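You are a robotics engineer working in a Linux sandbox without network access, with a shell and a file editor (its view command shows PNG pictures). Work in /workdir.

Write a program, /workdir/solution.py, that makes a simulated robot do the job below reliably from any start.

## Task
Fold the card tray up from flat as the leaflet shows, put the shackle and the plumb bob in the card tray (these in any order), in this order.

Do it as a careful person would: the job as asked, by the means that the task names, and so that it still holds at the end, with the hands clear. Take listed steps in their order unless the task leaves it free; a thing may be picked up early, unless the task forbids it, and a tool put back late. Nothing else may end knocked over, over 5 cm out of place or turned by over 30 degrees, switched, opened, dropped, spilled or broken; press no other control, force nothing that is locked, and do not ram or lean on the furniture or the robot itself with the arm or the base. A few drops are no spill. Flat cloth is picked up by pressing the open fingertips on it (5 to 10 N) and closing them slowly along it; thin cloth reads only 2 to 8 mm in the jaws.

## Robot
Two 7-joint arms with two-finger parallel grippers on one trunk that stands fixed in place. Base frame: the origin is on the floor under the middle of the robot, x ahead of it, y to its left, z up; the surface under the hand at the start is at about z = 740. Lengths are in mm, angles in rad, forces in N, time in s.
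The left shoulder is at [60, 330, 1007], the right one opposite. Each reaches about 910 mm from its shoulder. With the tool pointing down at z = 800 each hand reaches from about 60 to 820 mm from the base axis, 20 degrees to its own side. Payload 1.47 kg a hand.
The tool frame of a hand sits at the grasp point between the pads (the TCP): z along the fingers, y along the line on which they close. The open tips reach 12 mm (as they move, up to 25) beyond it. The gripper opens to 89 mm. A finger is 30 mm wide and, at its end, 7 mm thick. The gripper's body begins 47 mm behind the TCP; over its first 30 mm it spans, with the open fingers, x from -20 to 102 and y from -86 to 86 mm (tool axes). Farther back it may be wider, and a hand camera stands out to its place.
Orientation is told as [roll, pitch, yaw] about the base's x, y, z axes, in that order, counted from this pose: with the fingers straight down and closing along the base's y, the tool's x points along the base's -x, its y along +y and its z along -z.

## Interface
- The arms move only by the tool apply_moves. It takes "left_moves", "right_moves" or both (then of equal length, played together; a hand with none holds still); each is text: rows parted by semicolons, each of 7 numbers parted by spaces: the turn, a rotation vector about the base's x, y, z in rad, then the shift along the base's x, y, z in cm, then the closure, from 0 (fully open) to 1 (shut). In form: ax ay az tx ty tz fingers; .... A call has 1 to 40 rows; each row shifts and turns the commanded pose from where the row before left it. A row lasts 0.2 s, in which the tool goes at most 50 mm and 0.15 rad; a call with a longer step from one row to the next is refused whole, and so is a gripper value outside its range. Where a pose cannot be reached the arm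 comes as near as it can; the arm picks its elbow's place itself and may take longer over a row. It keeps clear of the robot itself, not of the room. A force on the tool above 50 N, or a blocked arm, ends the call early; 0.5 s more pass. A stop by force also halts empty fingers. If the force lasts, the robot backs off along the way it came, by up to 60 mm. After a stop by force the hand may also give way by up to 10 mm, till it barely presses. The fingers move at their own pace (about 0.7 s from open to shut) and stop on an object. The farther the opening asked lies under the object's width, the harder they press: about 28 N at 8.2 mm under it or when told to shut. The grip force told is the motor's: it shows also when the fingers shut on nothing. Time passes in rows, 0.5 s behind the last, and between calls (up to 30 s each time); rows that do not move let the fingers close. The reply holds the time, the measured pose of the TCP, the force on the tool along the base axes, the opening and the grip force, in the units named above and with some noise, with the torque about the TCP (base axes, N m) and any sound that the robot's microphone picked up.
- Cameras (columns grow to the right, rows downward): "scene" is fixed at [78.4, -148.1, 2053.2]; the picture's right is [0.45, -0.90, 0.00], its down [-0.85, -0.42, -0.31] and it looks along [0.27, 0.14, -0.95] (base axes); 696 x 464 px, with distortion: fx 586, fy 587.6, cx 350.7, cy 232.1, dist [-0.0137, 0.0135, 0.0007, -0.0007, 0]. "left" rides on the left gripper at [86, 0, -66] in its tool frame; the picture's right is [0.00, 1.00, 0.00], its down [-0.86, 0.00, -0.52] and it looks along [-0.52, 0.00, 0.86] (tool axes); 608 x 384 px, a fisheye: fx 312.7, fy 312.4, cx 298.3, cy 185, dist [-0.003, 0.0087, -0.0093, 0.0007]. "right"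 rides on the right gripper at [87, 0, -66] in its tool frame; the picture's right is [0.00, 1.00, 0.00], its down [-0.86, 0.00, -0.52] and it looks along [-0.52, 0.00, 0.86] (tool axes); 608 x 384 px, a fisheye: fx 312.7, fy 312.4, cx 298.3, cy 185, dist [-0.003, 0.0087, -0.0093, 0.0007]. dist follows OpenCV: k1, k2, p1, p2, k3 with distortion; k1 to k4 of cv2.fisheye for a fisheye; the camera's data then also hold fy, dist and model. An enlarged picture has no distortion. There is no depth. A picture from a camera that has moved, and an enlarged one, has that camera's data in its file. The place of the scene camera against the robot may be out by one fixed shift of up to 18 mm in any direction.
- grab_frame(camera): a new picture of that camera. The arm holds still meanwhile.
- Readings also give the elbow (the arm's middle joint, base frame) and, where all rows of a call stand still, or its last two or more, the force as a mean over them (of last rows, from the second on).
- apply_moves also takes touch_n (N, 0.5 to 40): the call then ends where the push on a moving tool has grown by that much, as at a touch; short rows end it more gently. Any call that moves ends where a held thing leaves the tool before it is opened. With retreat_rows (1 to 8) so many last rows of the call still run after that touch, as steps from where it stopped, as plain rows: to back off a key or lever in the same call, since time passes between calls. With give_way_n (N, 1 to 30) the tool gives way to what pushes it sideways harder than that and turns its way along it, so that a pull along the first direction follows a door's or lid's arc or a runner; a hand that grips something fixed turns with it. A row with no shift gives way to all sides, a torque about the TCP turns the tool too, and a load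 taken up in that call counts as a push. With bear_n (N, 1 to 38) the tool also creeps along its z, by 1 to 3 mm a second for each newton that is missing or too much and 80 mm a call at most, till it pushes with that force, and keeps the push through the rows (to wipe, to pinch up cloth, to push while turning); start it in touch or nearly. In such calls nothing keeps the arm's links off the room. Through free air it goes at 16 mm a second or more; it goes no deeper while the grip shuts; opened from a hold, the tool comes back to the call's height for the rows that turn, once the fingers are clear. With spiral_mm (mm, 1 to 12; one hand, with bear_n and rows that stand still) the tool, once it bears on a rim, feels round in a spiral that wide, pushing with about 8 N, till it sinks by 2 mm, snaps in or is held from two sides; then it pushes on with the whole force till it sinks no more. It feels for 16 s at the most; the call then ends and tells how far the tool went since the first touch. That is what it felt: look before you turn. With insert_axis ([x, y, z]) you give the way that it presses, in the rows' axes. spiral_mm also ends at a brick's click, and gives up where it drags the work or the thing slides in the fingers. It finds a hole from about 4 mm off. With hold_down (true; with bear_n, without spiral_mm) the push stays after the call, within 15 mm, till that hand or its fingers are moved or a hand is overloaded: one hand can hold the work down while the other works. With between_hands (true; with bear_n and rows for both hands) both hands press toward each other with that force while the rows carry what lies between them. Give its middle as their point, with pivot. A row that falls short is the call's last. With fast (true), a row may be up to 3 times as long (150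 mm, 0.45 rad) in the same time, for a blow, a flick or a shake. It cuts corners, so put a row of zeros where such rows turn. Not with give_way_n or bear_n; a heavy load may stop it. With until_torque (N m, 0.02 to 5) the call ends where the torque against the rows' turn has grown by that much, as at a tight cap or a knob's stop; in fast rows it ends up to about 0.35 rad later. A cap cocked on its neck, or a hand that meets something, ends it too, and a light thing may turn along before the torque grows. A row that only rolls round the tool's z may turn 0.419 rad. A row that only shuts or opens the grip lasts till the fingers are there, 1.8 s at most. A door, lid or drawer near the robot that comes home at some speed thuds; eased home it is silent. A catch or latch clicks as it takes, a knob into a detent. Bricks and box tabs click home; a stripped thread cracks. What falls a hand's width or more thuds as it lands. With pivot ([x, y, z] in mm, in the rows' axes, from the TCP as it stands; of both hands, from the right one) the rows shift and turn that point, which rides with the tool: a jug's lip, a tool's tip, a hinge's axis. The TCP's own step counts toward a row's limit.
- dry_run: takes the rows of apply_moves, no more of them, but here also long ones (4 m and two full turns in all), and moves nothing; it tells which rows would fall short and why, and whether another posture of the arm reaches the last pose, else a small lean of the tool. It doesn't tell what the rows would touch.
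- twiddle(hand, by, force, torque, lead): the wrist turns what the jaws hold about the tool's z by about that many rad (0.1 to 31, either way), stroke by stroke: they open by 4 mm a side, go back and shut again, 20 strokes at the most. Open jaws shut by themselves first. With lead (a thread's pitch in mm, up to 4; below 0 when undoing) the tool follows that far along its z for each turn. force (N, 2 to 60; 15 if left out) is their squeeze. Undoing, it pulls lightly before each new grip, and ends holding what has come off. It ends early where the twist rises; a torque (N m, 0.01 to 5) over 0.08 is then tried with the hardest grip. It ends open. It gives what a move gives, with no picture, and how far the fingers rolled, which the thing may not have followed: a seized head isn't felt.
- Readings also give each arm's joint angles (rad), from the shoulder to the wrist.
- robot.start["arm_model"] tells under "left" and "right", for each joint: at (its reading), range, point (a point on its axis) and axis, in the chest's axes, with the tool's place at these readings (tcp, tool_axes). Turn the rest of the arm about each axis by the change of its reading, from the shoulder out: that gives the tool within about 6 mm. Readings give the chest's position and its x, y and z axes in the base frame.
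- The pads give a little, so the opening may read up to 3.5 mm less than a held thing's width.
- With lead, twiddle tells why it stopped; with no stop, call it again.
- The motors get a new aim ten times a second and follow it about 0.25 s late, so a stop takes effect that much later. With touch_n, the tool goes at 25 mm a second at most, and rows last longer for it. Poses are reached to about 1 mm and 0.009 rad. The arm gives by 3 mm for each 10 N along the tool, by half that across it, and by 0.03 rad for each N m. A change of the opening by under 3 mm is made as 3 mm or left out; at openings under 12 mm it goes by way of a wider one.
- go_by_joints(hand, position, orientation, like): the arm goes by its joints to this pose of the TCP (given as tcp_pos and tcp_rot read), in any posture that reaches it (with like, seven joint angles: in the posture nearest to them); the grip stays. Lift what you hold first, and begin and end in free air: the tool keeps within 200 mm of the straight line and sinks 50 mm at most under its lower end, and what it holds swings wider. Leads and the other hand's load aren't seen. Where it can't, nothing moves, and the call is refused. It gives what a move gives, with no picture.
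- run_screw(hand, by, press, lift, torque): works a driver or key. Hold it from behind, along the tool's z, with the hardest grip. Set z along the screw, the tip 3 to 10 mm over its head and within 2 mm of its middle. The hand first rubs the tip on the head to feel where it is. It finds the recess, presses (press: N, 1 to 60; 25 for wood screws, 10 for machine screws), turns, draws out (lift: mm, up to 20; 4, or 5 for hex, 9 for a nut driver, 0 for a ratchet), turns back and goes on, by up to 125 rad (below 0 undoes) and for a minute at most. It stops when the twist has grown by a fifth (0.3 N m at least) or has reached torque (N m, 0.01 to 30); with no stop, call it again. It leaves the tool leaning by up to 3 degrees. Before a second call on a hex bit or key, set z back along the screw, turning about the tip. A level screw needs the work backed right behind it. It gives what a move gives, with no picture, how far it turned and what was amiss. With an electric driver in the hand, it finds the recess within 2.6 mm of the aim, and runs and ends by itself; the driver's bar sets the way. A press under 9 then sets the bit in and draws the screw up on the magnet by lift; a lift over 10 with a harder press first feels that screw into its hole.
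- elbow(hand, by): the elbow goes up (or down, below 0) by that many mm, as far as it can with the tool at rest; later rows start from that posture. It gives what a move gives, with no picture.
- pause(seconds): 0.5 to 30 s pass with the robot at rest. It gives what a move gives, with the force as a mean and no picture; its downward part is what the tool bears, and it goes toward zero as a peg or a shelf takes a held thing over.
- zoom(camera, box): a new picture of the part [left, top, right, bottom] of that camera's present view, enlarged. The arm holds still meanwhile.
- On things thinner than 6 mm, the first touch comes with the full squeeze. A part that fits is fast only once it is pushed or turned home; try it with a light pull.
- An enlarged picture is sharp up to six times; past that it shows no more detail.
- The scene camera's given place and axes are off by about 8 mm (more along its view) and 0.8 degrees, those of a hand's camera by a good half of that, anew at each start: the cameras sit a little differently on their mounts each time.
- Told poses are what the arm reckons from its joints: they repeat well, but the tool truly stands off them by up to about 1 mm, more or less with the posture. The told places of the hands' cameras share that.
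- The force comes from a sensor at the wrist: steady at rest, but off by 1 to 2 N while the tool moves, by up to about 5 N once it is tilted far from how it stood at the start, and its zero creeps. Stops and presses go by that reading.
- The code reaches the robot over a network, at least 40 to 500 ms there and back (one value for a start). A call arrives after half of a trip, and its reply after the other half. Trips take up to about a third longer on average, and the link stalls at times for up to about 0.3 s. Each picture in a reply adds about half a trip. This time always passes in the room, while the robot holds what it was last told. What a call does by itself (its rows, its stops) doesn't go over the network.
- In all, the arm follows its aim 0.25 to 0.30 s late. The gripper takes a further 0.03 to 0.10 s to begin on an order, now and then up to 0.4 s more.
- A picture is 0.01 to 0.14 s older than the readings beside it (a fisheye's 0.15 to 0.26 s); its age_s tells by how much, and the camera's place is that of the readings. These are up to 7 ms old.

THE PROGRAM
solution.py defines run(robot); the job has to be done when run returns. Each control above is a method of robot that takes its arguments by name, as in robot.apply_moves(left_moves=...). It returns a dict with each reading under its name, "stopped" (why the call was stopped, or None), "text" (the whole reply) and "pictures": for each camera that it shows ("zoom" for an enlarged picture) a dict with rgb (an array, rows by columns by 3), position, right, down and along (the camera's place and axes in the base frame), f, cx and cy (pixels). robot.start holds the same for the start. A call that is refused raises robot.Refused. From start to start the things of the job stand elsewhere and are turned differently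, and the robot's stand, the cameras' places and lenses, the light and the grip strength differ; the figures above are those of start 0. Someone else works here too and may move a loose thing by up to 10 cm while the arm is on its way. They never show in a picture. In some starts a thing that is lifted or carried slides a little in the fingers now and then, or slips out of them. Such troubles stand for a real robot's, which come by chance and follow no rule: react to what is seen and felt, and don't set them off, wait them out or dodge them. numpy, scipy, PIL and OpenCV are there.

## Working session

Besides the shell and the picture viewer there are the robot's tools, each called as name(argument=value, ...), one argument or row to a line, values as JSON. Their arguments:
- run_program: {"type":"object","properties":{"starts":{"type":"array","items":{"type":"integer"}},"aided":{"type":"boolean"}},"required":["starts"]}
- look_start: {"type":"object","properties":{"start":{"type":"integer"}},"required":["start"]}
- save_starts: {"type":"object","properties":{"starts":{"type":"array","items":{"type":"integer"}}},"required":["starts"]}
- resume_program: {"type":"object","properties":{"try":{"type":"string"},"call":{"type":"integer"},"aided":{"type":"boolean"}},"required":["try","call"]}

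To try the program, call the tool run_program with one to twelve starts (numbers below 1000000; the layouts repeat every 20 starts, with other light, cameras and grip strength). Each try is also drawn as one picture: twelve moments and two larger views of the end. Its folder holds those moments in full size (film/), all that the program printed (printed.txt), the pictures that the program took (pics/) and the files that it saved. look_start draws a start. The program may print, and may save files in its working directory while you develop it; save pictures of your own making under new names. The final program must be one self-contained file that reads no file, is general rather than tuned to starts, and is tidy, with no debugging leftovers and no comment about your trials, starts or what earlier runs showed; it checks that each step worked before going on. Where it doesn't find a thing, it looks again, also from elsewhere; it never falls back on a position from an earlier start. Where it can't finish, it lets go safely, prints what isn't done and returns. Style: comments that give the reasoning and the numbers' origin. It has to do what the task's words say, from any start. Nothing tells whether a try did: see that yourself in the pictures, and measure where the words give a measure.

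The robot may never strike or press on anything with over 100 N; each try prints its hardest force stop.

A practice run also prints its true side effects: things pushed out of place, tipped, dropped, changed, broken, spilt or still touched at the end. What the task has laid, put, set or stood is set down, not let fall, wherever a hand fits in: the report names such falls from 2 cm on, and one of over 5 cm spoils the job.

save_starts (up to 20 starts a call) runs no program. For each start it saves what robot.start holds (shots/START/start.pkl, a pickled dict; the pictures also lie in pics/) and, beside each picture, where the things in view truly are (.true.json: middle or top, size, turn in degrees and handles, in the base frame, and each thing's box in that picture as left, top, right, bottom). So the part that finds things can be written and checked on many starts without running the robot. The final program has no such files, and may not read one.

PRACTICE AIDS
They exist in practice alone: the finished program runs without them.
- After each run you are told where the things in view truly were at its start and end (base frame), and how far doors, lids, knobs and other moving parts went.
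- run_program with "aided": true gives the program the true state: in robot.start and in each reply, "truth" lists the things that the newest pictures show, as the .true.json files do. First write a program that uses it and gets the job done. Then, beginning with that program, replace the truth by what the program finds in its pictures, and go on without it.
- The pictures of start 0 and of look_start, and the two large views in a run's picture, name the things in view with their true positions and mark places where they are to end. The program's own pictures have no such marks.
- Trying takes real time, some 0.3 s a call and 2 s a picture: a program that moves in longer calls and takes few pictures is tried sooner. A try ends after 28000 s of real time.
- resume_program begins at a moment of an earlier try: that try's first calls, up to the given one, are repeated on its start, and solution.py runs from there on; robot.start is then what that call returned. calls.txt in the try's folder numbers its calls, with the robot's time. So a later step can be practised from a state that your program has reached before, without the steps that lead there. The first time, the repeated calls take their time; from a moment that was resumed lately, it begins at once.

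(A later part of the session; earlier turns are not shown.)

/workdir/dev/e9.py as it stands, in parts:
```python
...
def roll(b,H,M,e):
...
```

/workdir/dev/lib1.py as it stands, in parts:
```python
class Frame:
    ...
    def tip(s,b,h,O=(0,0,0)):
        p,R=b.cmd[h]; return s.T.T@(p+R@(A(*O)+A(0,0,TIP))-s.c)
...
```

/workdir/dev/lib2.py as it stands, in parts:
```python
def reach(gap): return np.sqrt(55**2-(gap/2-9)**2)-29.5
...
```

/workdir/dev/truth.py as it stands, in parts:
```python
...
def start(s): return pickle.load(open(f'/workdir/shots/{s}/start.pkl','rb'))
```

```bash
mkdir -p /workdir/src; cd /workdir; cat > src/a_core.py <<'E'
"""Fold the card tray up from flat, then put the shackle and the plumb bob into it.

Lengths are in mm, angles in degrees. A hand's pose is the vector
[x, y, z, yaw, lean_x, lean_y, gap]: the TCP, the turn about the fingers' axis, how far the
gripper's body leans toward +x and +y, and the opening.
"""
import re

import cv2
import numpy as np
from scipy.spatial.transform import Rotation

HANDS = ('left', 'right')
OPEN = 88.8                       # the widest opening
TIP = 7.0                         # thickness of a fingertip
FINGERS_DOWN = np.diag([-1., 1., -1.])
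LEFT_SHOULDER = np.array([60., 330.])

# The blank, measured in top views of it. Tray frame: x across (away from the robot), y along
# (to the left), z up from the table. The hinges lie in the middle of the card's thickness.
CARD = 3.1
WALL_HINGE, WALL = 56.5, 48.0     # long walls
EAR_HINGE = 85.0
END_HINGE, OUTER, RIDGE, INNER = 89.0, 47.2, 7.0, 47.3    # the three panels of an end flap
BLANK_END = END_HINGE + OUTER + RIDGE + INNER
BOARD_HALF, BOARD_THICK = np.array([60., 110.]), 9.0


class Failed(Exception):
    """A step did not come out as planned."""


def cos(angle):
    return np.cos(np.radians(angle))


def sin(angle):
    return np.sin(np.radians(angle))


def wrap(angle, period=360.):
    return (angle + period / 2) % period - period / 2


def spin(points, angle):
    """Points (..., 2) turned about the origin; the angle broadcasts over the leading axes."""
    points = np.asarray(points, float)
    x, y = points[..., 0], points[..., 1]
    return np.stack([x * cos(angle) - y * sin(angle), x * sin(angle) + y * cos(angle)], -1)


def tool_axes(yaw, lean_x=0., lean_y=0.):
    lean = Rotation.from_rotvec(np.radians([-lean_y, lean_x, 0.]))
    return (lean * Rotation.from_rotvec([0., 0., np.radians(yaw)])).as_matrix() @ FINGERS_DOWN


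def finger_reach(gap):
    """How far the tips stand beyond the TCP: they swing on links of 55 mm."""
    return np.sqrt(55. ** 2 - (gap / 2 - 9.) ** 2) - 29.5


def changed(pose, up=0., gap=None):
    """The same pose, higher or with another opening."""
    return np.r_[pose[:2], pose[2] + up, pose[3:6], pose[6] if gap is None else gap]


class Frame:
    """A frame that lies on the table."""

    def __init__(self, x, y, yaw, z):
        self.xy, self.yaw, self.z = np.array([x, y], float), float(yaw), float(z)

    def to_base(self, points):
        points = np.asarray(points, float)
        return np.concatenate([self.xy + spin(points, self.yaw), self.z + points[..., 2:]], -1)

    def pose(self, point, yaw, lean=(0, 0), gap=0., side=None, back=0.):
        """The pose that has the middle between the fingertips at the point. With side, the point
        is the pad's lower edge of the finger that lies that way, or `back` mm behind that pad."""
        lean = spin(lean, self.yaw)
        axes = tool_axes(yaw + self.yaw, *lean)
        offset = 0.
        if side is not None:
            offset = np.sign(axes[:2, 1] @ spin(side, self.yaw)) * (gap / 2 + back)
        tcp = self.to_base(point) - axes @ [0., offset, finger_reach(gap)]
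        return np.r_[tcp, yaw + self.yaw, lean, gap]


class Arms:
    """Moves the hands through poses and keeps track of where they are told to be."""

    def __init__(self, robot):
        self.robot = robot
        self.reading = robot.start
        self.aim = {hand: np.r_[np.zeros(6), OPEN] for hand in HANDS}
        self.clicks = 0
        self.carrying = False
        self.take_measured(HANDS)

    def gap(self, hand):
        return self.reading[hand + '_finger_gap']

    def force(self, hand):
        return np.array(self.reading.get(hand + '_mean force', self.reading[hand + '_force']))

    def take_measured(self, hands):
        for hand in hands:
            axes = Rotation.from_euler('xyz', self.reading[hand + '_tcp_rot']).as_matrix()
            up = axes[:, 2]
            lean = up[:2] * np.degrees(np.arctan2(np.hypot(*up[:2]), up[2])) / max(np.hypot(*up[:2]), 1e-9)
            twist = (tool_axes(0., *lean) @ FINGERS_DOWN).T @ axes
            yaw, before = np.degrees(np.arctan2(twist[1, 0], twist[0, 0])), self.aim[hand]
            self.aim[hand] = np.r_[self.reading[hand + '_tcp_pos'], before[3] + wrap(yaw - before[3]), lean, before[6]]

    def _rows(self, paths, step, rest):
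        """Cuts the paths into rows. Gives each hand's poses and the leg that each row is part of."""
        now = {hand: self.aim[hand] for hand in paths}
        poses, legs = {hand: [] for hand in paths}, []
        for leg in range(max(len(path) for path in paths.values())):
            goal = {hand: path[min(leg, len(path) - 1)] for hand, path in paths.items()}
            # A row may turn 0.15 rad; 7.5 degrees stay below that.
            count = max(max(np.linalg.norm(goal[h][:3] - now[h][:3]) / step,
                            np.linalg.norm(goal[h][3:6] - now[h][3:6]) / 7.5) for h in paths)
            count = max(1, int(np.ceil(count)))
            for hand in paths:
                poses[hand] += [changed(now[hand] + (goal[hand] - now[hand]) * (i + 1) / count, gap=goal[hand][6])
                                for i in range(count)]
            legs += [leg] * count
            now = goal
        return {hand: poses[hand] + [now[hand]] * rest for hand in paths}, legs + legs[-1:] * rest

    def _text(self, hand, poses):
        rows = []
        for a, b in zip([self.aim[hand]] + poses, poses):
            turn = Rotation.from_matrix(tool_axes(*b[3:6]) @ tool_axes(*a[3:6]).T).as_rotvec()
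            row = np.r_[turn, (b[:3] - a[:3]) / 10, np.clip(1 - b[6] / OPEN, 0, 1)]
            rows.append(' '.join('%.5f' % value for value in row))
        return ';'.join(rows)

    def move(self, left=None, right=None, step=40., rest=0, **options):
        """Takes the hands through their poses together, by `step` mm a row at most, and then
        keeps still for `rest` rows. Gives True where touch_n ended the move."""
        paths = {hand: np.atleast_2d(path) for hand, path in zip(HANDS, (left, right)) if path is not None}
        poses, legs = self._rows(paths, step, rest)
        for first in range(0, len(legs), 40):
            part = {hand: poses[hand][first:first + 40] for hand in paths}
            reply = self.robot.apply_moves(**{h + '_moves': self._text(h, part[h]) for h in paths}, **options)
            self.reading = reply
            self.clicks += sum(line.count('click') for line in reply['text'].split('\n') if 'heard' in line)
            for hand in paths:
                self.aim[hand] = part[hand][-1]
            stopped, short = reply['stopped'], re.search(r'.*out of reach.*', reply['text'])
            if stopped or short or 'bear_n' in options:
                self.take_measured(paths)
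            if short:
                raise Failed(short.group(0))
            if stopped and 'as much as was asked' in stopped:
                return True
            if stopped and 'held thing' in stopped and not self.carrying:
                # Card that slides off an open finger counts as a lost load: go on from here.
                leg = legs[min(first + int(re.search(r'row (\d+)', stopped).group(1)), len(legs)) - 1]
                return self.move(**{h: path[min(leg, len(path) - 1):] for h, path in paths.items()},
                                 step=step, rest=rest, **options)
            if stopped:
                raise Failed(stopped)
        return False

    def travel(self, left=None, right=None):
        """A move that ends in free air, where the measured pose is the one to go on from."""
        self.move(left, right, rest=2)
        self.take_measured([hand for hand, path in zip(HANDS, (left, right)) if path is not None])

    def press(self, hands, force, rest=2, **options):
        """The hands sink straight down till each bears with that force."""
        self.move(**{hand: self.aim[hand] for hand in hands}, rest=rest, bear_n=force,
                  insert_axis=[0, 0, -1], **options)

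    def rise(self, hands, z):
        """Straight up, gently at first, till the TCPs are at least at height z."""
        self.travel(**{hand: [changed(self.aim[hand], up) for up in (8, 16, max(16, z - self.aim[hand][2]))]
                       for hand in hands})

    def feel_table(self, hand, pose, depth=12.):
        """Lowers a hand from its pose till it touches; gives how far it sank."""
        if not self.move(**{hand: changed(pose, -depth)}, step=3, touch_n=3):
            raise Failed('the finger did not meet the table')
        return pose[2] - self.aim[hand][2]
E
cat > src/c_plan.py <<'E'


# ---------------------------------------------------------------------------------------------
# Where on the table to work

def along_outline(corners, spacing):
    corners = np.asarray(corners, float)
    return np.vstack([np.linspace(a, b, int(np.linalg.norm(b - a) / spacing) + 1, endpoint=False)
                      for a, b in zip(corners, np.roll(corners, -1, 0))])


QUARTER = np.array([(104.5, 85), (101, 113), (87, 138), (58, 138), (51, 193)])
HALF = np.vstack([QUARTER, QUARTER[::-1] * [-1, 1]])
OUTLINE = along_outline(np.vstack([HALF, -HALF]), 22)
DRAG_AT = 115.                    # the fingers drag the blank by the middles of its outer walls


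class Table:
    """What limits the room on the table. Places are arrays (..., 3) of x, y and yaw."""

    def __init__(self, edge, leaflet, board):
        self.edge = edge          # x of the near edge
        self.leaflet = leaflet    # a frame on the leaflet's foot whose x points into it
        self.board = board

    @staticmethod
    def spots(places, points):
        return places[..., None, :2] + spin(points, places[..., None, 2])

    def off_leaflet(self, places, points):
        return -spin(self.spots(places, points) - self.leaflet.xy, -self.leaflet.yaw)[..., 0].max(-1)

    def off_board(self, places, points):
        out = np.abs(spin(self.spots(places, points) - self.board.xy, -self.board.yaw)) - BOARD_HALF
        return (np.linalg.norm(np.maximum(out, 0), axis=-1) + np.minimum(out.max(-1), 0)).min(-1)

    def off_edge(self, places, points):
        return self.spots(places, points)[..., 0].min(-1) - self.edge

    def off_shoulder(self, places, points):
        return np.linalg.norm(self.spots(places, points) - LEFT_SHOULDER, axis=-1).min(-1)

    def room_for_walls(self, places):
        """The least room to spare while the long walls are folded."""
        return np.min([
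            self.off_board(places, OUTLINE) - 12,
            self.off_leaflet(places, OUTLINE) - 20,
            self.off_leaflet(places, [(172, -20), (172, 50)]),    # knuckle of the hand at the far wall
            self.off_edge(places, [(-80, 0)]) - 8,                # the near wall is pressed on here
            self.off_shoulder(places, [(-235, 0)]) - 165,         # right wrist past the left upper arm
        ], 0)

    def room_for_ends(self, places):
        """The least room to spare while the right end is folded and the tray is turned round."""
        sweep = spin((0, 200), np.arange(0, 200, 8.))
        return np.min([
            self.off_board(places, sweep) - 12,
            self.off_board(places, [(-20, -225), (0, -225), (20, -225)]) - 10,    # finger past the flap
            self.off_leaflet(places, [(176, -150), (135, 0)]),    # hand camera at the far ear
            self.off_edge(places, [(-WALL_HINGE, -EAR_HINGE), (-WALL_HINGE, EAR_HINGE)]) - 5,
        ], 0)

    def best_place(self, needed, wanted=None):
        """The place with 10 mm to spare for what is needed (and for what is wanted, if that can be
        had too) that lies nearest to where both arms move most freely."""
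        places = np.stack(np.meshgrid(np.arange(300., 500, 5), np.arange(60., 300, 5), np.arange(-16., 17, 4)), -1)
        places = places.reshape(-1, 3)
        cost = (((places - (440, 150, 4)) / (30, 40, 5)) ** 2).sum(1) + np.minimum(needed(places) - 10, 0) ** 2
        if wanted:
            cost += np.minimum(np.minimum(wanted(places) - 10, 0) ** 2 / 4, 20)
        return places[cost.argmin()]

    def way_to(self, start, goal):
        """Places from start to goal (either way round: the blank's ends are alike) that keep the
        blank off the board and the leaflet, and the dragging fingers on the table."""
        random = np.random.default_rng(0)
        best = (np.inf, None)
        for end in (0., 180.):
            first = np.r_[start[:2], goal[2] + wrap(start[2] + end - goal[2])]
            if abs(first[2] - goal[2]) > 125:
                continue
            straight = np.linspace(first, goal, 4)
            ways = np.repeat(straight[None], 600, 0)
            ways[1:, 1:3] += random.normal(size=(599, 2, 3)) * random.uniform(0, 1, (599, 1, 1)) * (50, 60, 15)
            dense = np.concatenate([np.linspace(ways[:, i], ways[:, i + 1], 7, axis=1)[:, 1:] for i in range(3)], 1)
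            lack = [self.off_board(dense, OUTLINE) - 25, self.off_leaflet(dense, OUTLINE) - 25,
                    self.off_edge(dense, [(0, DRAG_AT), (0, -DRAG_AT)]) - 25,
                    (self.off_shoulder(dense, [(0, DRAG_AT)]) - 270) / 3]
            length = np.linalg.norm(np.diff(ways, axis=1) * (1, 1, 2), axis=-1).sum(1)
            cost = (np.minimum(lack, 0) ** 2).sum(0).mean(1) * 3 + length
            if cost.min() < best[0]:
                best = (cost.min(), ways[cost.argmin()])
        return best[1]
E
cat > src/d_fold.py <<'E'


# ---------------------------------------------------------------------------------------------
# Folding
#
# A crease is springy up to about 15 degrees and keeps about 0.6 of what it is bent beyond that,
# a little more when it is held there. So each panel is bent well past its angle. One shut hand
# always pins the card to the table while the other works, and fingers push with their pads or
# shut against each other, because an open finger curls when it is pushed on its back.

LEFT_YAW = 270.                   # closing across the tray, camera out to the left
WALL_YAW = -90.                   # right hand, closing across the tray
END_YAW = -180.                   # right hand, closing along the tray, camera on the far side
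HIGH = 150.                       # TCP height that clears a standing end flap (105 mm)
FAR, NEAR = 1, -1
PIN_FORCE = 25.                   # its friction holds the 10 N that the ridge is creased with


class Folder:
    """The single moves of the folding. Each begins and ends with both hands in the air."""

    def __init__(self, arms):
        self.arms = arms

    def park_left(self, tray):
        self.arms.travel(left=np.r_[360., tray.xy[1] + 300, tray.z + 230, LEFT_YAW, 0, 0, 0])

    def come_over(self, hand, tray, pose):
        """From the air to 60 mm over a pose, by way of a height that clears the card."""
        self.arms.travel(**{hand: [changed(pose, max(60, tray.z + HIGH - pose[2])), changed(pose, 60)]})

    def pin(self, hand, tray, x, y, yaw, lean):
        # A leaning tip hangs lower with its corner, which is 12 mm from its middle at most.
        pose = tray.pose((x, y, CARD + 4 + 12 * sin(np.hypot(*lean))), yaw, lean)
        self.come_over(hand, tray, pose)
        self.arms.move(**{hand: [changed(pose, 10), pose]}, step=25, rest=1)
        self.arms.press([hand], PIN_FORCE, hold_down=True)

    def let_go(self, tray):
        self.arms.rise(HANDS, tray.z + HIGH)
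        self.park_left(tray)

    def drag(self, tray, way):
        """Slides the blank along a way under two shut fingertips."""
        def fingers(place, z):
            frame = Frame(*place, tray.z)
            spots = frame.to_base([(0, DRAG_AT, z), (0, -DRAG_AT, z)])
            # The left wrist leans away from its shoulder where the arm would fold up too far.
            away = spots[0, :2] - LEFT_SHOULDER
            lean = np.clip((310 - np.linalg.norm(away)) / 4.5, 0, 18) * away / np.linalg.norm(away)
            base = Frame(0, 0, 0, 0)
            return base.pose(spots[0], LEFT_YAW, lean), base.pose(spots[1], WALL_YAW)

        left, right = fingers(way[0], CARD + 6)
        self.come_over('right', tray, right)
        self.come_over('left', tray, left)
        self.arms.move([changed(left, 10), left], [changed(right, 10), right], step=25, rest=1)
        self.arms.press(HANDS, 8)
        places = np.vstack([np.linspace(a, b, int(abs(b[2] - a[2]) / 8) + 2)[1:] for a, b in zip(way, way[1:])])
        left_way, right_way = np.moveaxis([fingers(place, CARD + 6) for place in places], 1, 0)
        self.arms.move(left_way + self.arms.aim['left'] - left, right_way + self.arms.aim['right'] - right,
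                       step=10, bear_n=8, insert_axis=[0, 0, -1])
        self.let_go(tray)

    def crease_near_wall(self, tray, extra):
        """No finger gets under flat card. So the right hand pins the near wall, and the left pad
        presses on the blank's far edge, `extra` mm harder on a second try, and swings the whole
        blank up by friction. The near wall then stands about 20 degrees off the table."""
        def pad(x, z, lean=8):
            return tray.pose((x, 0, z), LEFT_YAW, (lean, 0), 44, side=(1, 0))

        def swung(angle, squeeze):
            radius = 2 * WALL_HINGE + WALL - 0.5 - squeeze - extra
            return pad(radius * cos(angle) - WALL_HINGE, floor + radius * sin(angle), 8 + 0.3 * angle)

        self.pin('right', tray, -80, 0, WALL_YAW, (-15, 0))
        self.come_over('left', tray, pad(113, 7))
        self.arms.move(left=pad(113, 7), step=25, rest=1)
        floor = 7 - self.arms.feel_table('left', pad(113, 7)) - 0.3
        self.arms.move(left=pad(113, floor))
        self.arms.move(left=[swung(*at) for at in ((0, 5), (3, 6), (8, 9), (15, 10))], step=6)
        self.arms.move(left=[swung(*at) for at in ((25, 10), (35, 9), (45, 8), (55, 7), (66, 7))], step=12, rest=3)
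        self.arms.move(left=[swung(*at) for at in ((50, 8), (35, 6), (20, 4), (10, 0), (8, -12))], step=15)
        self.let_go(tray)

    def crease_far_wall(self, tray):
        """The left hand pins the far wall, and the right pad goes under the raised near wall and
        swings the blank up the other way."""
        def pad(x, z):
            return tray.pose((x, 0, z), WALL_YAW, (-20, 0), 44, side=(-1, 0))

        def swung(angle, squeeze):
            # The near wall's edge leads the floor by 8 degrees and rests 15 mm up the pad.
            radius = 156 - squeeze
            return pad(WALL_HINGE - radius * cos(angle + 8) + 15 * sin(20),
                       CARD / 2 + radius * sin(angle + 8) - 15 * cos(20))

        self.come_over('right', tray, pad(-114, 8))
        self.pin('left', tray, 82, 0, LEFT_YAW, (24, 12))
        self.arms.move(right=pad(-114, 8), step=25, rest=1)
        self.arms.move(right=[swung(*at) for at in ((0, 3), (5, 4), (15, 5), (25, 5))], step=6)
        self.arms.move(right=[swung(angle, 5) for angle in (35, 45, 55, 62)], step=12, rest=3)
        self.arms.move(right=[swung(*at) for at in ((50, 8), (35, 6), (20, 4), (10, 0), (8, -12))], step=15)
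        self.let_go(tray)

    def raise_wall(self, tray, side, seconds):
        """A shut finger turns a creased long wall over onto the floor (160 degrees) and bears on
        it; it then springs back to about upright. The finger's back slopes by 23 degrees, so
        that lean sets it plumb. The left hand also leans left to keep off the right one."""
        worker, yaw, lean = ('left', LEFT_YAW, (23, 22)) if side == FAR else ('right', WALL_YAW, (-27, 0))

        def finger(x, z):
            return tray.pose((side * x, 0, z), yaw, lean, side=(-side, 0), back=TIP)

        def turned(angle):
            if angle <= 85:       # the finger's back pushes the wall's edge
                return finger(WALL_HINGE - 3.5 + WALL * cos(angle), max(13, WALL * sin(angle) - 12))
            # Past upright the tip rides on the wall's outer face, 38 mm from the hinge.
            return finger(WALL_HINGE + 38 * cos(angle) + 1.5 * sin(angle), 4.5 + 38 * sin(angle) - 1.5 * cos(angle))

        if side == FAR:
            self.pin('right', tray, -14, -5, WALL_YAW, (-24, 0))
            self.come_over(worker, tray, finger(114, 13))
        else:
            self.come_over(worker, tray, finger(114, 13))
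            self.pin('left', tray, 14, 5, LEFT_YAW, (10, 22))
        self.arms.move(**{worker: finger(114, 13)}, step=25)
        self.arms.move(**{worker: [turned(angle) for angle in (25, 40, 55, 70, 85, 100, 115, 130, 145, 150)]}, step=8)
        self.arms.move(**{worker: self.arms.aim[worker]}, rest=int(seconds * 5), bear_n=20)
        self.arms.move(**{worker: [turned(140), turned(120), finger(56, 42), finger(75, 48), finger(80, 90)]}, step=10)
        self.let_go(tray)

    def pin_for_end(self, tray):
        self.pin('left', tray, 0, 38, LEFT_YAW, (0, 12))

    def turn_ear_in(self, tray, side, top):
        """A shut finger sweeps an ear of the right end round to `top` degrees, from where it
        springs back to about square. It pushes low, 31 mm from the hinge, or the wall would tip."""
        def turned(angle, z=12):
            off = CARD / 2 + TIP * abs(sin(angle)) + 15 * abs(cos(angle))    # the tip is 30 mm wide
            point = (side * (WALL_HINGE - 31 * sin(angle) + off * cos(angle)),
                     -(EAR_HINGE + 31 * cos(angle) + off * sin(angle)), z)
            # A lean toward the robot as well would stretch the wrist out straight.
            return tray.pose(point, END_YAW, (max(0, 7 * side * cos(angle)), -22))

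        entry = tray.pose((side * 116, -114, 12), END_YAW, (0, -22))    # clear of an ear that stands out
        self.come_over('right', tray, entry)
        self.arms.move(right=entry, step=25)
        self.arms.move(right=[turned(angle) for angle in np.linspace(0, top, 12)], step=10, rest=10)
        self.arms.move(right=[turned(angle) for angle in np.linspace(top, 80, 7)] + [turned(80, 80)], step=15)

    def raise_flap(self, tray, extra):
        """A pad curls the flat flap's end up by friction, goes under it, and stands the flap up."""
        def pad(y, z, lean):
            return tray.pose((0, -y, z), END_YAW, (0, -lean), 44, side=(0, -1))

        def curled(angle, squeeze):
            radius = 50.5 - squeeze - extra
            return pad(BLANK_END - 50.5 + radius * cos(angle), floor + radius * sin(angle), 8)

        self.come_over('right', tray, pad(200, 9, 8))
        self.arms.move(right=pad(200, 9, 8), step=25, rest=1)
        floor = 9 - self.arms.feel_table('right', pad(200, 9, 8), 14) - 0.3
        self.arms.move(right=pad(200, floor, 8))
        for at in ((0, 3.5), (6, 4.5), (15, 6), (30, 7), (45, 7), (58, 7)):
            self.arms.move(right=curled(*at), step=4)
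        self.arms.move(right=[curled(45, 5), curled(30, 2), curled(20, -8), pad(198, 4, 20)], step=8)
        over = ((183, 4), (177, 14), (167, 28), (152, 44), (130, 62), (105, 77), (85, 84), (68, 83), (55, 74), (47, 58))
        self.arms.move(right=[pad(y, z, 20) for y, z in over], step=8, rest=2)
        back = ((55, 76), (70, 88), (100, 92), (130, 88), (160, 85), (165, 115))
        self.arms.move(right=[pad(y, z, 20) for y, z in back], step=15)

    def crease_ridge(self, tray):
        """Shut fingers hold the outer wall up and wipe the narrow ridge panel over. Left to itself
        the next crease would take all of the bend, and the tabs would hang over their slots."""
        def finger(y, z, lean):
            return tray.pose((0, -y, z), END_YAW, (0, -lean), side=(0, 1), back=TIP)

        self.arms.travel(right=finger(160, 110, 24))
        self.arms.move(right=finger(150, 40, 24), step=25)
        wipe = ((120, 40, 24), (100, 44, 24), (92, 52, 24), (88, 57, 24), (84, 57, 22), (81, 55, 18),
                (79, 52, 14), (77, 50, 10), (76, 47, 6), (76, 45, 4))
        self.arms.move(right=[finger(*at) for at in wipe], step=6, rest=4)
        pressed = self.arms.force('right')[2]
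        self.arms.move(right=[finger(*at) for at in ((80, 58, 15), (95, 58, 22), (135, 55, 24), (150, 75, 28))], step=10)
        return pressed

    def roll_over(self, tray):
        """One finger turns the inner wall over and down while the other keeps the outer wall up.
        The hand rises as it shuts, so the pad lifts the tabs over the floor instead of wedging
        them; sinking again, it draws them into the slots. It ends holding the wall."""
        def inner(y, z, lean):
            return tray.pose((0, -y, z), END_YAW, (0, -lean), 40, side=(0, 1), back=TIP)

        def outer(y, z, lean, gap):
            return tray.pose((0, -y, z), END_YAW, (0, -lean), gap, side=(0, -1))

        self.arms.move(right=inner(150, 80, 30), rest=2)
        over = ((115, 80, 30), (90, 82, 30), (68, 78, 30), (55, 70, 26), (47, 57, 15))
        self.arms.move(right=[inner(*at) for at in over], step=8)
        self.arms.move(right=[outer(*at) for at in ((92, 38, 8, 38), (91, 28, 4, 34), (91, 10, 0, 28))], step=5, rest=1)
        for y, z, gap in ((91, 11, 25), (91, 14, 21), (91, 18, 17), (91, 22, 13), (90.5, 26, 9)):
            self.arms.move(right=outer(y, z, 0, gap), step=1.5, rest=1)
        self.arms.move(right=outer(90.5, 11, 0, 9), step=2, rest=2)

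    def turn_round(self, tray, place):
        """Lifts the tray a little by its finished end wall, which the right hand holds, and sets it
        down at the place with that end to the left. Gives the frame that it then has."""
        arms = self.arms
        arms.move(right=changed(arms.aim['right'], gap=5), rest=3)
        arms.rise(['left'], tray.z + HIGH)
        self.park_left(tray)
        grip = arms.aim['right']
        held_at = spin(grip[:2] - tray.xy, -tray.yaw)
        way = np.linspace(np.r_[tray.xy, tray.yaw], place + (0, 0, 180), 25)
        poses = [np.r_[at[:2] + spin(held_at, at[2]), grip[2] + 10, grip[3] + at[2] - tray.yaw, grip[4:]] for at in way]
        arms.move(right=poses[0], step=5)
        arms.move(right=poses, rest=2)
        arms.move(right=changed(poses[-1], -10), step=3, rest=1)
        self.open_wall(tray)
        return Frame(*place, tray.z)

    def open_wall(self, tray):
        self.arms.move(right=changed(self.arms.aim['right'], gap=34), rest=3)
        self.arms.rise(['right'], tray.z + HIGH)
E
cat > dev/aid.py <<'E'


import pickle, time
np.set_printoptions(precision=1,suppress=True,linewidth=200)
class Spy:
    """logs calls, keeps truth"""
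    def __init__(s,r):
        s.r=r; s.start=r.start; s.Refused=r.Refused; s.T={}; s.n=0; s.last=r.start; s.note(r.start,'start'); s.J={h:[] for h in HANDS}
    def note(s,rep,name):
        open('log.txt','a').write('=== %d %s\n'%(s.n,name)+rep.get('text','')+'\n')
        for t in rep.get('truth') or []: s.T[t['name']]=t
        if 'left_tcp_pos' in rep: s.last=rep
        if rep.get('pictures') and name!='start':
            for k,p in rep['pictures'].items(): pickle.dump(dict(pic=p,truth=rep.get('truth'),read={k:v for k,v in s.last.items() if k not in('pictures','truth','text')}),open('pic_%03d.pkl'%s.n,'wb'))
        return rep
    def __getattr__(s,k):
        def f(**kw):
            s.n+=1; rep=s.note(getattr(s.r,k)(**kw),k)
            if 'left_tcp_pos' in rep:
                for h in HANDS: s.J[h].append(rep[h+'_joint angles'])
            return rep
        return f
    def state(s,yaw=0.):
        T=s.T; c=T['card tray']; own=c['yaw']
        a,b=[T.get('card tray %s outer wall'%e) for e in('left','right')]
        if a and b:
            d=np.array(b['pivot'])-a['pivot']; o=np.degrees(np.arctan2(d[1],d[0]))
            if abs(wrap(o-own))<1 and np.linalg.norm((np.array(b['pivot'])+a['pivot'])[:2]/2-c['centre'][:2])<1.5: own=own+wrap(o-own)/2
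        flip=abs(wrap(own-90-yaw))>90
        E={1:'left' if flip else 'right',-1:'right' if flip else 'left'}; S={1:'back' if flip else 'front',-1:'front' if flip else 'back'}
        g=lambda n:T['card tray '+n]['now'] if 'card tray '+n in T else 0.
        A={('wall',k):g(S[k]+' wall') for k in S}
        for e in E:
            for k in S: A['ear',k,e]=g(E[e]+' '+S[k]+' ear')
            A['outer',e]=g(E[e]+' outer wall'); A['ridge',e]=g(E[e]+' wall top'); A['inner',e]=g(E[e]+' inner wall')
        return Frame(*c['centre'][:2],wrap(own-90+180*flip),740.),A
    def say(s,tag):
        F,A=s.state()
        J={h:np.array(s.J[h] or [[0]*7]) for h in HANDS}; s.J={h:[] for h in HANDS}
        print('%d %s @%d,%d/%.0f W%.0f,%.0f'%(s.n,tag,*F.xy,F.yaw,A['wall',1],A['wall',-1]),*['%s:%.0f,%.0f;%.0f,%.0f,%.0f'%('RL'[e>0],A['ear',1,e],A['ear',-1,e],A['outer',e],A['ridge',e],A['inner',e]) for e in(-1,1) if A['ear',1,e]**2+A['outer',e]**2>4],
              'J6>%.1f J4<%.1f'%(J['right'][:,5].min(),J['left'][:,3].max()))
    def table(s):
        T=s.T; b=T['goods board']; l=T.get('leaflet')
        lf=Frame(*(np.array(l['centre'][:2])+spin((96.5,0),l['yaw']-90)),l['yaw']+90,740) if l else Frame(800,0,0,740)
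        return lf,Frame(*b['centre'][:2],b['yaw'],740)
def view(cam,yaw,lean,z):
    R=tool_axes(yaw,*lean); return np.r_[np.array(cam)+(0,0,z)-R@(87,0,-66),yaw,lean,OPEN]
def look(S,arms,tray,tag):
    for cam,lean in(((0,0,300),(-19,0)),((120,-100,260),(0,0))):
        arms.travel(right=view(np.r_[tray.xy+cam[:2],cam[2]],-180,lean,tray.z)); S.grab_frame(camera='right')
    S.say(tag); return S.state()
E
cat > dev/r.py <<'E'
EDGES={}
def run(robot):
    S=Spy(robot); arms=Arms(S); do=Folder(arms)
    try: job(S,arms,do)
    except Failed as e: S.say('FAILED '+str(e))
def job(S,arms,do):
    do.park_left(Frame(400,150,0,740))
    arms.travel(right=view((400,0,470),0,(19,0),740)); S.grab_frame(camera='right')
    arms.travel(right=view((560,0,470),0,(19,0),740)); S.grab_frame(camera='right')
    tray,A=S.state(); lf,board=S.table(); table=Table(min(300,tray.xy[0]-140),lf,board)
    for yaw,lean in((0,(19,0)),(-90,(0,-19))):
        arms.travel(right=view((*tray.xy,340),yaw,lean,740)); S.grab_frame(camera='right')
    tray,A=look(S,arms,tray,'seen')
    def place(tray,goal,need):
        for i in range(4):
            now=np.r_[tray.xy,tray.yaw]
            if np.linalg.norm(now[:2]-goal[:2])<20 and abs(wrap(now[2]-goal[2],180))<5 and need(now)>min(0,need(goal)-6): break
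            way=table.way_to(now,goal); way[-1]+=(way[-1]-way[0])*0.12
            do.drag(tray,way); tray,A=look(S,arms,Frame(*goal,740),'drag')
        return tray
    goal=table.best_place(table.room_for_walls,table.room_for_ends); print('goal',goal,table.room_for_walls(goal).round(),table.room_for_ends(goal).round(),'leaflet',lf.xy)
    tray=place(tray,goal,table.room_for_walls)
    do.crease_near_wall(tray,0); tray,A=look(S,arms,tray,'near')
    do.crease_far_wall(tray); tray,A=look(S,arms,tray,'far')
    do.raise_wall(tray,FAR,15); tray,A=look(S,arms,tray,'farup')
    do.raise_wall(tray,NEAR,15); tray,A=look(S,arms,tray,'nearup')
    goal=table.best_place(table.room_for_ends)
    if table.room_for_ends(np.r_[tray.xy,tray.yaw])<0: tray=place(tray,goal,table.room_for_ends)
    for end in range(2):
        do.pin_for_end(tray)
        for side in(FAR,NEAR): do.turn_ear_in(tray,side,160)
        do.let_go(tray); tray,A=look(S,arms,tray,'ears')
        do.pin_for_end(tray); do.raise_flap(tray,0); do.let_go(tray); tray,A=look(S,arms,tray,'flap')
        do.pin_for_end(tray); f=do.crease_ridge(tray); S.say('ridge %.0fN'%f)
        c=arms.clicks; do.roll_over(tray); S.say('roll %d gap %.1f'%(arms.clicks-c,arms.gap('right')))
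        if arms.clicks==c: raise Failed('no click')
        if end==0: tray=do.turn_round(tray,goal)
        else: do.open_wall(tray); do.let_go(tray)
        tray,A=look(S,arms,tray,'end')
    for n in('shackle','plumb bob'):
        for yaw,lean,h in((-180,(-19,0),280),(-90,(0,-19),170)):
            arms.travel(right=view((*S.T[n]['centre'][:2],h),yaw,lean,740)); S.grab_frame(camera='right')
E
./mk src/a_core.py src/c_plan.py src/d_fold.py dev/aid.py dev/r.py
```

```text
(no output)
```

run_program(
  starts=[12],
  aided=true,
)

```text
start 12: the program ran to its end; ended at 13 s after 4 calls; force stops 0; side effects: none; picture: runs/030_start12/film.png
truly, at the start (base frame, mm): card tray middle [402.0, 146.0, 741.0], turned -49.0 degrees; shackle middle [398.0, -118.0, 759.0], turned 21.0 degrees; card tray inside top [405.0, 149.0, 743.0], turned -49.0 degrees; plumb bob middle [438.0, -219.0, 761.0], turned 101.0 degrees; goods board middle [418.0, -168.0, 744.0], turned 21.0 degrees; card tray left back ear middle [390.0, 281.0, 741.0], turned to 0.0 degrees (shut 90.0, open 0.0); card tray back wall middle [463.0, 199.0, 741.0], turned to -0.0 degrees (shut 90.0, open 0.0); leaflet middle [663.0, 239.0, 873.0], turned -78.0 degrees; card tray left outer wall middle [328.0, 231.0, 741.0], turned to 0.0 degrees (shut 90.0, open 0.0); card tray right front ear middle [413.0, 12.0, 741.0], turned to -0.0 degrees (shut 90.0, open 0.0); card tray left wall top middle [310.0, 252.0, 741.0], turned to -0.0 degrees (shut 90.0, open 0.0); card tray left inner wall middle [293.0, 272.0, 741.0], turned to -0.0 degrees (shut 90.0, open 0.0); card tray right inner wall middle [511.0, 20.0, 741.0], turned to -0.0 degrees (shut 90.0, open 0.0);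 card tray right wall top middle [493.0, 40.0, 741.0], turned to -0.0 degrees (shut 90.0, open 0.0); card tray right back ear middle [533.0, 115.0, 741.0], turned to -0.0 degrees (shut 90.0, open 0.0); card tray left front ear middle [270.0, 177.0, 741.0], turned to -0.0 degrees (shut 90.0, open 0.0)
truly, at the end (base frame, mm): card tray middle [402.0, 146.0, 741.0], turned -49.0 degrees; shackle middle [398.0, -118.0, 759.0], turned 21.0 degrees; card tray inside top [405.0, 149.0, 743.0], turned -49.0 degrees; plumb bob middle [438.0, -219.0, 761.0], turned 101.0 degrees; card tray left back ear middle [390.0, 281.0, 741.0], turned to 0.0 degrees (shut 90.0, open 0.0); card tray left inner wall middle [293.0, 272.0, 741.0], turned to -0.0 degrees (shut 90.0, open 0.0); card tray left wall top middle [310.0, 252.0, 741.0], turned to -0.0 degrees (shut 90.0, open 0.0); card tray left outer wall middle [328.0, 231.0, 741.0], turned to 0.0 degrees (shut 90.0, open 0.0); card tray back wall middle [463.0, 199.0, 741.0], turned to -0.0 degrees (shut 90.0, open 0.0); card tray left front ear middle [270.0, 177.0, 741.0], turned to -0.0 degrees (shut 90.0, open 0.0); card tray right inner wall middle [511.0, 20.0, 741.0], turned to -0.0 degrees (shut 90.0, open 0.0); card tray right wall top middle [493.0, 40.0, 741.0], turned to -0.0 degrees (shut 90.0, open 0.0); card tray right outer wall middle [475.0, 61.0, 741.0], turned to 0.0 degrees (shut 90.0, open 0.0); card tray right front ear middle [413.0, 12.0, 741.0], turned to -0.0 degrees (shut 90.0, open 0.0); leaflet middle [663.0, 239.0, 873.0], turned -78.0 degrees; card tray right back ear middle [533.0, 115.0, 741.0], turned to -0.0 degrees (shut 90.0, open 0.0)
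truly, parts that move: card tray left back ear turns from 90 (shut) to 0 (open) degrees: 0 at the start, 0 to 0 on the way, 0 at the end; card tray back wall turns from 90 (shut) to 0 (open) degrees: -0 at the start, -0 to -0 on the way, -0 at the end; card tray left outer wall turns from 90 (shut) to 0 (open) degrees: 0 at the start, 0 to 0 on the way, 0 at the end; card tray right front ear turns from 90 (shut) to 0 (open) degrees: -0 at the start, -0 to -0 on the way, -0 at the end; card tray left wall top turns from 90 (shut) to 0 (open) degrees: -0 at the start, -0 to -0 on the way, -0 at the end; card tray left inner wall turns from 90 (shut) to 0 (open) degrees: -0 at the start, -0 to -0 on the way, -0 at the end; card tray right inner wall turns from 90 (shut) to 0 (open) degrees: -0 at the start, -0 to -0 on the way, -0 at the end; card tray right wall top turns from 90 (shut) to 0 (open) degrees: -0 at the start, -0 to -0 on the way, -0 at the end
4 FAILED right hand out of reach, approached as far as the arm can: row 1 (row 1: the arm is stretched; short by 8.0 mm and 0.0 rad) @402,146/41 W-0,-0 J6>1.2 J4<2.5
```

```bash
cd /workdir; sed -i 's/arms.travel(right=view((560,0,470),0,(19,0),740))/arms.travel(right=view((480,40,400),0,(5,0),740))/' dev/r.py; ./mk src/a_core.py src/c_plan.py src/d_fold.py dev/aid.py dev/r.py
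```

```text
(no output)
```

run_program(
  starts=[12],
  aided=true,
)

```text
start 12: the program ran to its end; ended at 533 s after 209 calls; force stops 1, the hardest at 55 N; side effects: card tray is still touched; card tray left inner is still touched; picture: runs/031_start12/film.png
truly, at the start (base frame, mm): card tray middle [402.0, 146.0, 741.0], turned -49.0 degrees; shackle middle [398.0, -118.0, 759.0], turned 21.0 degrees; card tray inside top [405.0, 149.0, 743.0], turned -49.0 degrees; plumb bob middle [438.0, -219.0, 761.0], turned 101.0 degrees; goods board middle [418.0, -168.0, 744.0], turned 21.0 degrees; card tray left back ear middle [390.0, 281.0, 741.0], turned to 0.0 degrees (shut 90.0, open 0.0); card tray back wall middle [463.0, 199.0, 741.0], turned to -0.0 degrees (shut 90.0, open 0.0); leaflet middle [663.0, 239.0, 873.0], turned -78.0 degrees; card tray left outer wall middle [328.0, 231.0, 741.0], turned to 0.0 degrees (shut 90.0, open 0.0); card tray right front ear middle [413.0, 12.0, 741.0], turned to -0.0 degrees (shut 90.0, open 0.0); card tray left wall top middle [310.0, 252.0, 741.0], turned to -0.0 degrees (shut 90.0, open 0.0); card tray left inner wall middle [293.0, 272.0, 741.0], turned to -0.0 degrees (shut 90.0, open 0.0); card tray right inner wall middle [511.0, 20.0, 741.0], turned to -0.0 degrees (shut 90.0, open 0.0); card tray right wall top middle [493.0, 40.0, 741.0], turned to -0.0 degrees (shut 90.0, open 0.0); card tray right back ear middle [533.0, 115.0, 741.0], turned to -0.0 degrees (shut 90.0, open 0.0); card tray left front ear middle [270.0, 177.0, 741.0], turned to -0.0 degrees (shut 90.0, open 0.0)
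truly, at the end (base frame, mm): card tray middle [406.0, 226.0, 741.0], turned 95.0 degrees; shackle middle [398.0, -118.0, 759.0], turned 21.0 degrees; card tray inside top [402.0, 225.0, 743.0], turned 95.0 degrees; plumb bob middle [438.0, -219.0, 761.0], turned 101.0 degrees; card tray left inner wall middle [413.0, 129.0, 815.0], turned to 19.7 degrees (shut 90.0, open 0.0); card tray left wall top middle [414.0, 121.0, 790.0], turned to 22.2 degrees (shut 90.0, open 0.0); card tray left outer wall middle [413.0, 129.0, 764.0], turned to 69.0 degrees (shut 90.0, open 0.0); card tray back wall middle [349.0, 221.0, 766.0], turned to 88.6 degrees (shut 90.0, open 0.0); card tray right inner wall middle [399.0, 307.0, 767.0], turned to 98.0 degrees (shut 90.0, open 0.0); card tray front wall middle [463.0, 230.0, 766.0], turned to 88.5 degrees (shut 90.0, open 0.0); card tray right wall top middle [399.0, 311.0, 790.0], turned to 81.0 degrees (shut 90.0, open 0.0); card tray right outer wall middle [399.0, 314.0, 766.0], turned to 89.4 degrees (shut 90.0, open 0.0); card tray left back ear middle [380.0, 138.0, 765.0], turned to 88.0 degrees (shut 90.0, open 0.0); card tray left front ear middle [445.0, 143.0, 765.0], turned to 87.5 degrees (shut 90.0, open 0.0); card tray right back ear middle [366.0, 308.0, 765.0], turned to 89.5 degrees (shut 90.0, open 0.0); card tray right front ear middle [431.0, 313.0, 765.0], turned to 89.5 degrees (shut 90.0, open 0.0)
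truly, parts that move: card tray left back ear turns from 90 (shut) to 0 (open) degrees: 0 at the start, -76.6 to 157.4 on the way, 88 at the end; card tray back wall turns from 90 (shut) to 0 (open) degrees: -0 at the start, -0 to 160.1 on the way, 88.6 at the end; card tray left outer wall turns from 90 (shut) to 0 (open) degrees: 0 at the start, 0 to 90.5 on the way, 69 at the end; card tray right front ear turns from 90 (shut) to 0 (open) degrees: -0 at the start, -77.5 to 164.8 on the way, 89.5 at the end; card tray left wall top turns from 90 (shut) to 0 (open) degrees: -0 at the start, -0 to 45.2 on the way, 22.2 at the end; card tray left inner wall turns from 90 (shut) to 0 (open) degrees: -0 at the start, -0 to 40.2 on the way, 19.7 at the end; card tray right inner wall turns from 90 (shut) to 0 (open) degrees: -0 at the start, -0 to 109 on the way, 98 at the end; card tray right wall top turns from 90 (shut) to 0 (open) degrees: -0 at the start, -0 to 98.7 on the way, 81 at the end
13 seen @402,146/41 W-0,-0 J6>0.9 J4<2.5
goal [385. 195.   8.] 10.0 9.0 leaflet [568.6 218.9]
24 drag @382,192/16 W0,0 J6>0.7 J4<2.8
35 drag @382,194/12 W0,0 J6>0.7 J4<2.8
51 near @380,192/13 W1,23 J6>0.5 J4<2.5
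65 far @381,193/12 W21,29 J6>0.4 J4<2.5
80 farup @382,194/12 W96,29 R:-44,0;0,0,-0 L:-44,0;0,0,-0 J6>0.4 J4<2.5
95 nearup @384,195/12 W96,96 R:-44,-44;0,0,-0 L:-44,-44;0,0,-0 J6>0.4 J4<2.6
112 ears @387,196/13 W88,88 R:88,92;0,0,-0 L:-44,-44;0,0,-0 J6>0.3 J4<2.8
134 flap @387,196/13 W88,88 R:88,92;47,17,23 L:-44,-44;0,0,-0 J6>0.5 J4<2.8
141 ridge 12N @388,197/13 W88,88 R:88,92;51,35,23 L:-44,-44;0,0,-0 J6>0.6 J4<2.8
152 roll 2 gap 9.5 @390,196/13 W88,88 R:90,90;90,81,100 L:-44,-44;1,0,-0 J6>0.6 J4<2.8
164 end @404,201/4 W88,88 R:-44,-44;1,0,-0 L:90,90;89,81,98 J6>0.7 J4<2.8
181 ears @404,201/4 W88,88 R:87,88;1,0,-0 L:90,90;89,81,98 J6>0.2 J4<2.7
203 flap @405,201/4 W88,89 R:87,88;47,21,20 L:90,90;89,81,98 J6>0.4 J4<2.7
209 FAILED stopped in row 18 (left hand): the force on the tool passed its limit at 55 N (the readings are from after the stop); the commanded pose is now the measured one @406,226/5 W88,89 R:88,88;71,22,20 L:90,90;89,81,98 J6>0.4 J4<2.7
```

```bash
cd /workdir; grep -A22 "^=== 20[5-9]" runs/031_start12/log.txt | grep "===\|tcp_pos\|_force\|stopped\|mean\|gap" | grep -v grip | cut -c1-130; grep -A22 "^=== 13[6-9]" runs/031_start12/log.txt | grep "===\|left_tcp_pos\|t_force\|stopped\|mean" | cut -c1-130
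```

```text
=== 205 apply_moves
left_tcp_pos: [401.9, 244.3, 773.6]
left_force: [-0.8, 0.3, -0.1]
left_finger_gap: 0.0
right_tcp_pos: [436.7, 101.9, 934.5]
right_force: [0.0, -0.1, -0.2]
right_finger_gap: 88.5
=== 206 apply_moves
left_tcp_pos: [402.3, 244.4, 769.1]
left_force: [-10.9, -0.9, 28.1]
left_mean force: [-7.47, -0.37, 18.27]
left_finger_gap: 0.0
right_tcp_pos: [436.2, 101.4, 934.6]
right_force: [0.2, -0.2, -0.1]
right_mean force: [0.11, -0.17, -0.05]
right_finger_gap: 88.5
=== 207 apply_moves
left_tcp_pos: [402.4, 244.4, 769.1]
left_force: [-10.1, -0.6, 26.0]
left_mean force: [-10.01, -0.6, 25.28]
left_finger_gap: 0.0
right_tcp_pos: [416.8, 24.3, 869.1]
right_force: [0.1, -0.1, -0.1]
right_mean force: [0.13, -0.36, -0.14]
right_finger_gap: 0.0
=== 208 apply_moves
left_tcp_pos: [402.5, 244.4, 769.2]
left_force: [-9.2, -1.0, 23.3]
left_finger_gap: 0.0
right_tcp_pos: [416.3, 35.1, 800.5]
right_force: [0.2, -0.3, 0.3]
right_finger_gap: 0.0
=== 209 apply_moves
left_tcp_pos: [403.5, 245.9, 770.1]
left_force: [-0.7, 1.3, 2.2]
left_finger_gap: 0.0
right_tcp_pos: [411.8, 108.5, 818.1]
right_force: [-0.3, 0.0, -0.1]
right_finger_gap: 0.0
stopped in row 18 (left hand): the force on the tool passed its limit at 55 N (the readings are from after the stop); the commande
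=== 136 apply_moves
left_tcp_pos: [376.7, 237.9, 774.4]
left_force: [-0.6, -0.2, -0.2]
right_force: [0.1, 0.0, 0.0]
=== 137 apply_moves
left_tcp_pos: [377.7, 238.1, 769.3]
left_force: [-10.7, 0.1, 27.8]
left_mean force: [-7.22, 0.14, 18.13]
right_force: [0.0, 0.1, -0.2]
right_mean force: [0.06, 0.04, -0.09]
=== 138 apply_moves
left_tcp_pos: [377.8, 238.1, 769.3]
left_force: [-10.1, 0.2, 26.0]
left_mean force: [-10.16, 0.26, 25.84]
right_force: [0.1, -0.1, 0.2]
right_mean force: [0.08, -0.12, -0.04]
=== 139 apply_moves
left_tcp_pos: [377.8, 238.1, 769.3]
left_force: [-9.7, 0.3, 26.4]
right_force: [0.1, -0.1, 0.3]
=== 140 apply_moves
```

View /workdir/runs/031_start12/film.png

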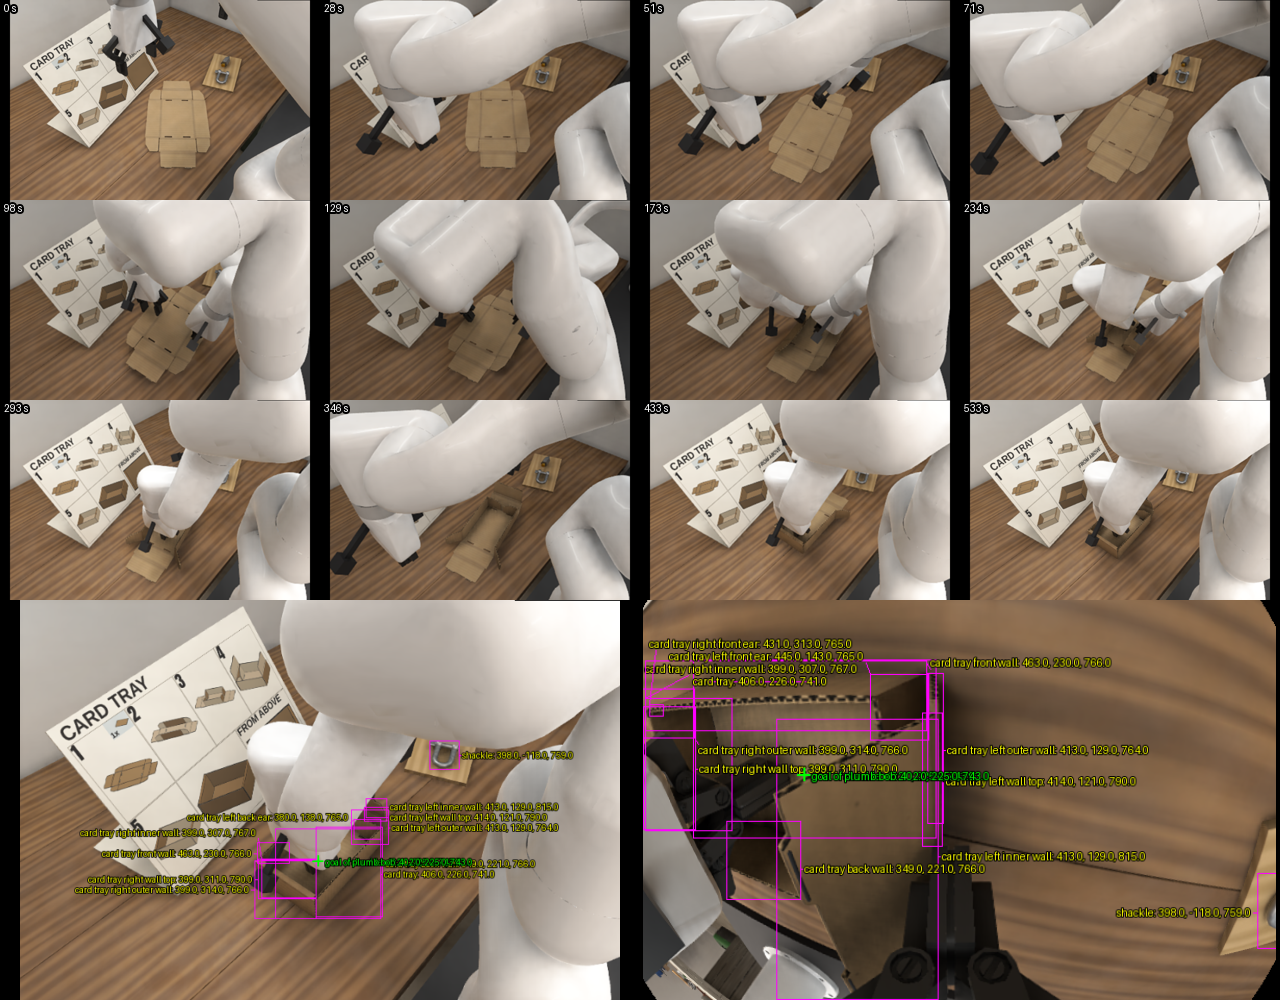

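```bash
cd /workdir; ls runs/031_start12/*.pkl | head -50 | xargs -n1 basename | tr '\n' ' '; ./mont a 3 0.8 $(ls runs/031_start12/pics/*right.png | head -12)
```

```text
pic_003.pkl pic_005.pkl pic_007.pkl pic_009.pkl pic_011.pkl pic_013.pkl pic_022.pkl pic_024.pkl pic_033.pkl pic_035.pkl pic_049.pkl pic_051.pkl pic_063.pkl pic_065.pkl pic_078.pkl pic_080.pkl pic_093.pkl pic_095.pkl pic_110.pkl pic_112.pkl pic_132.pkl pic_134.pkl pic_162.pkl pic_164.pkl pic_179.pkl pic_181.pkl pic_201.pkl pic_203.pkl 
```

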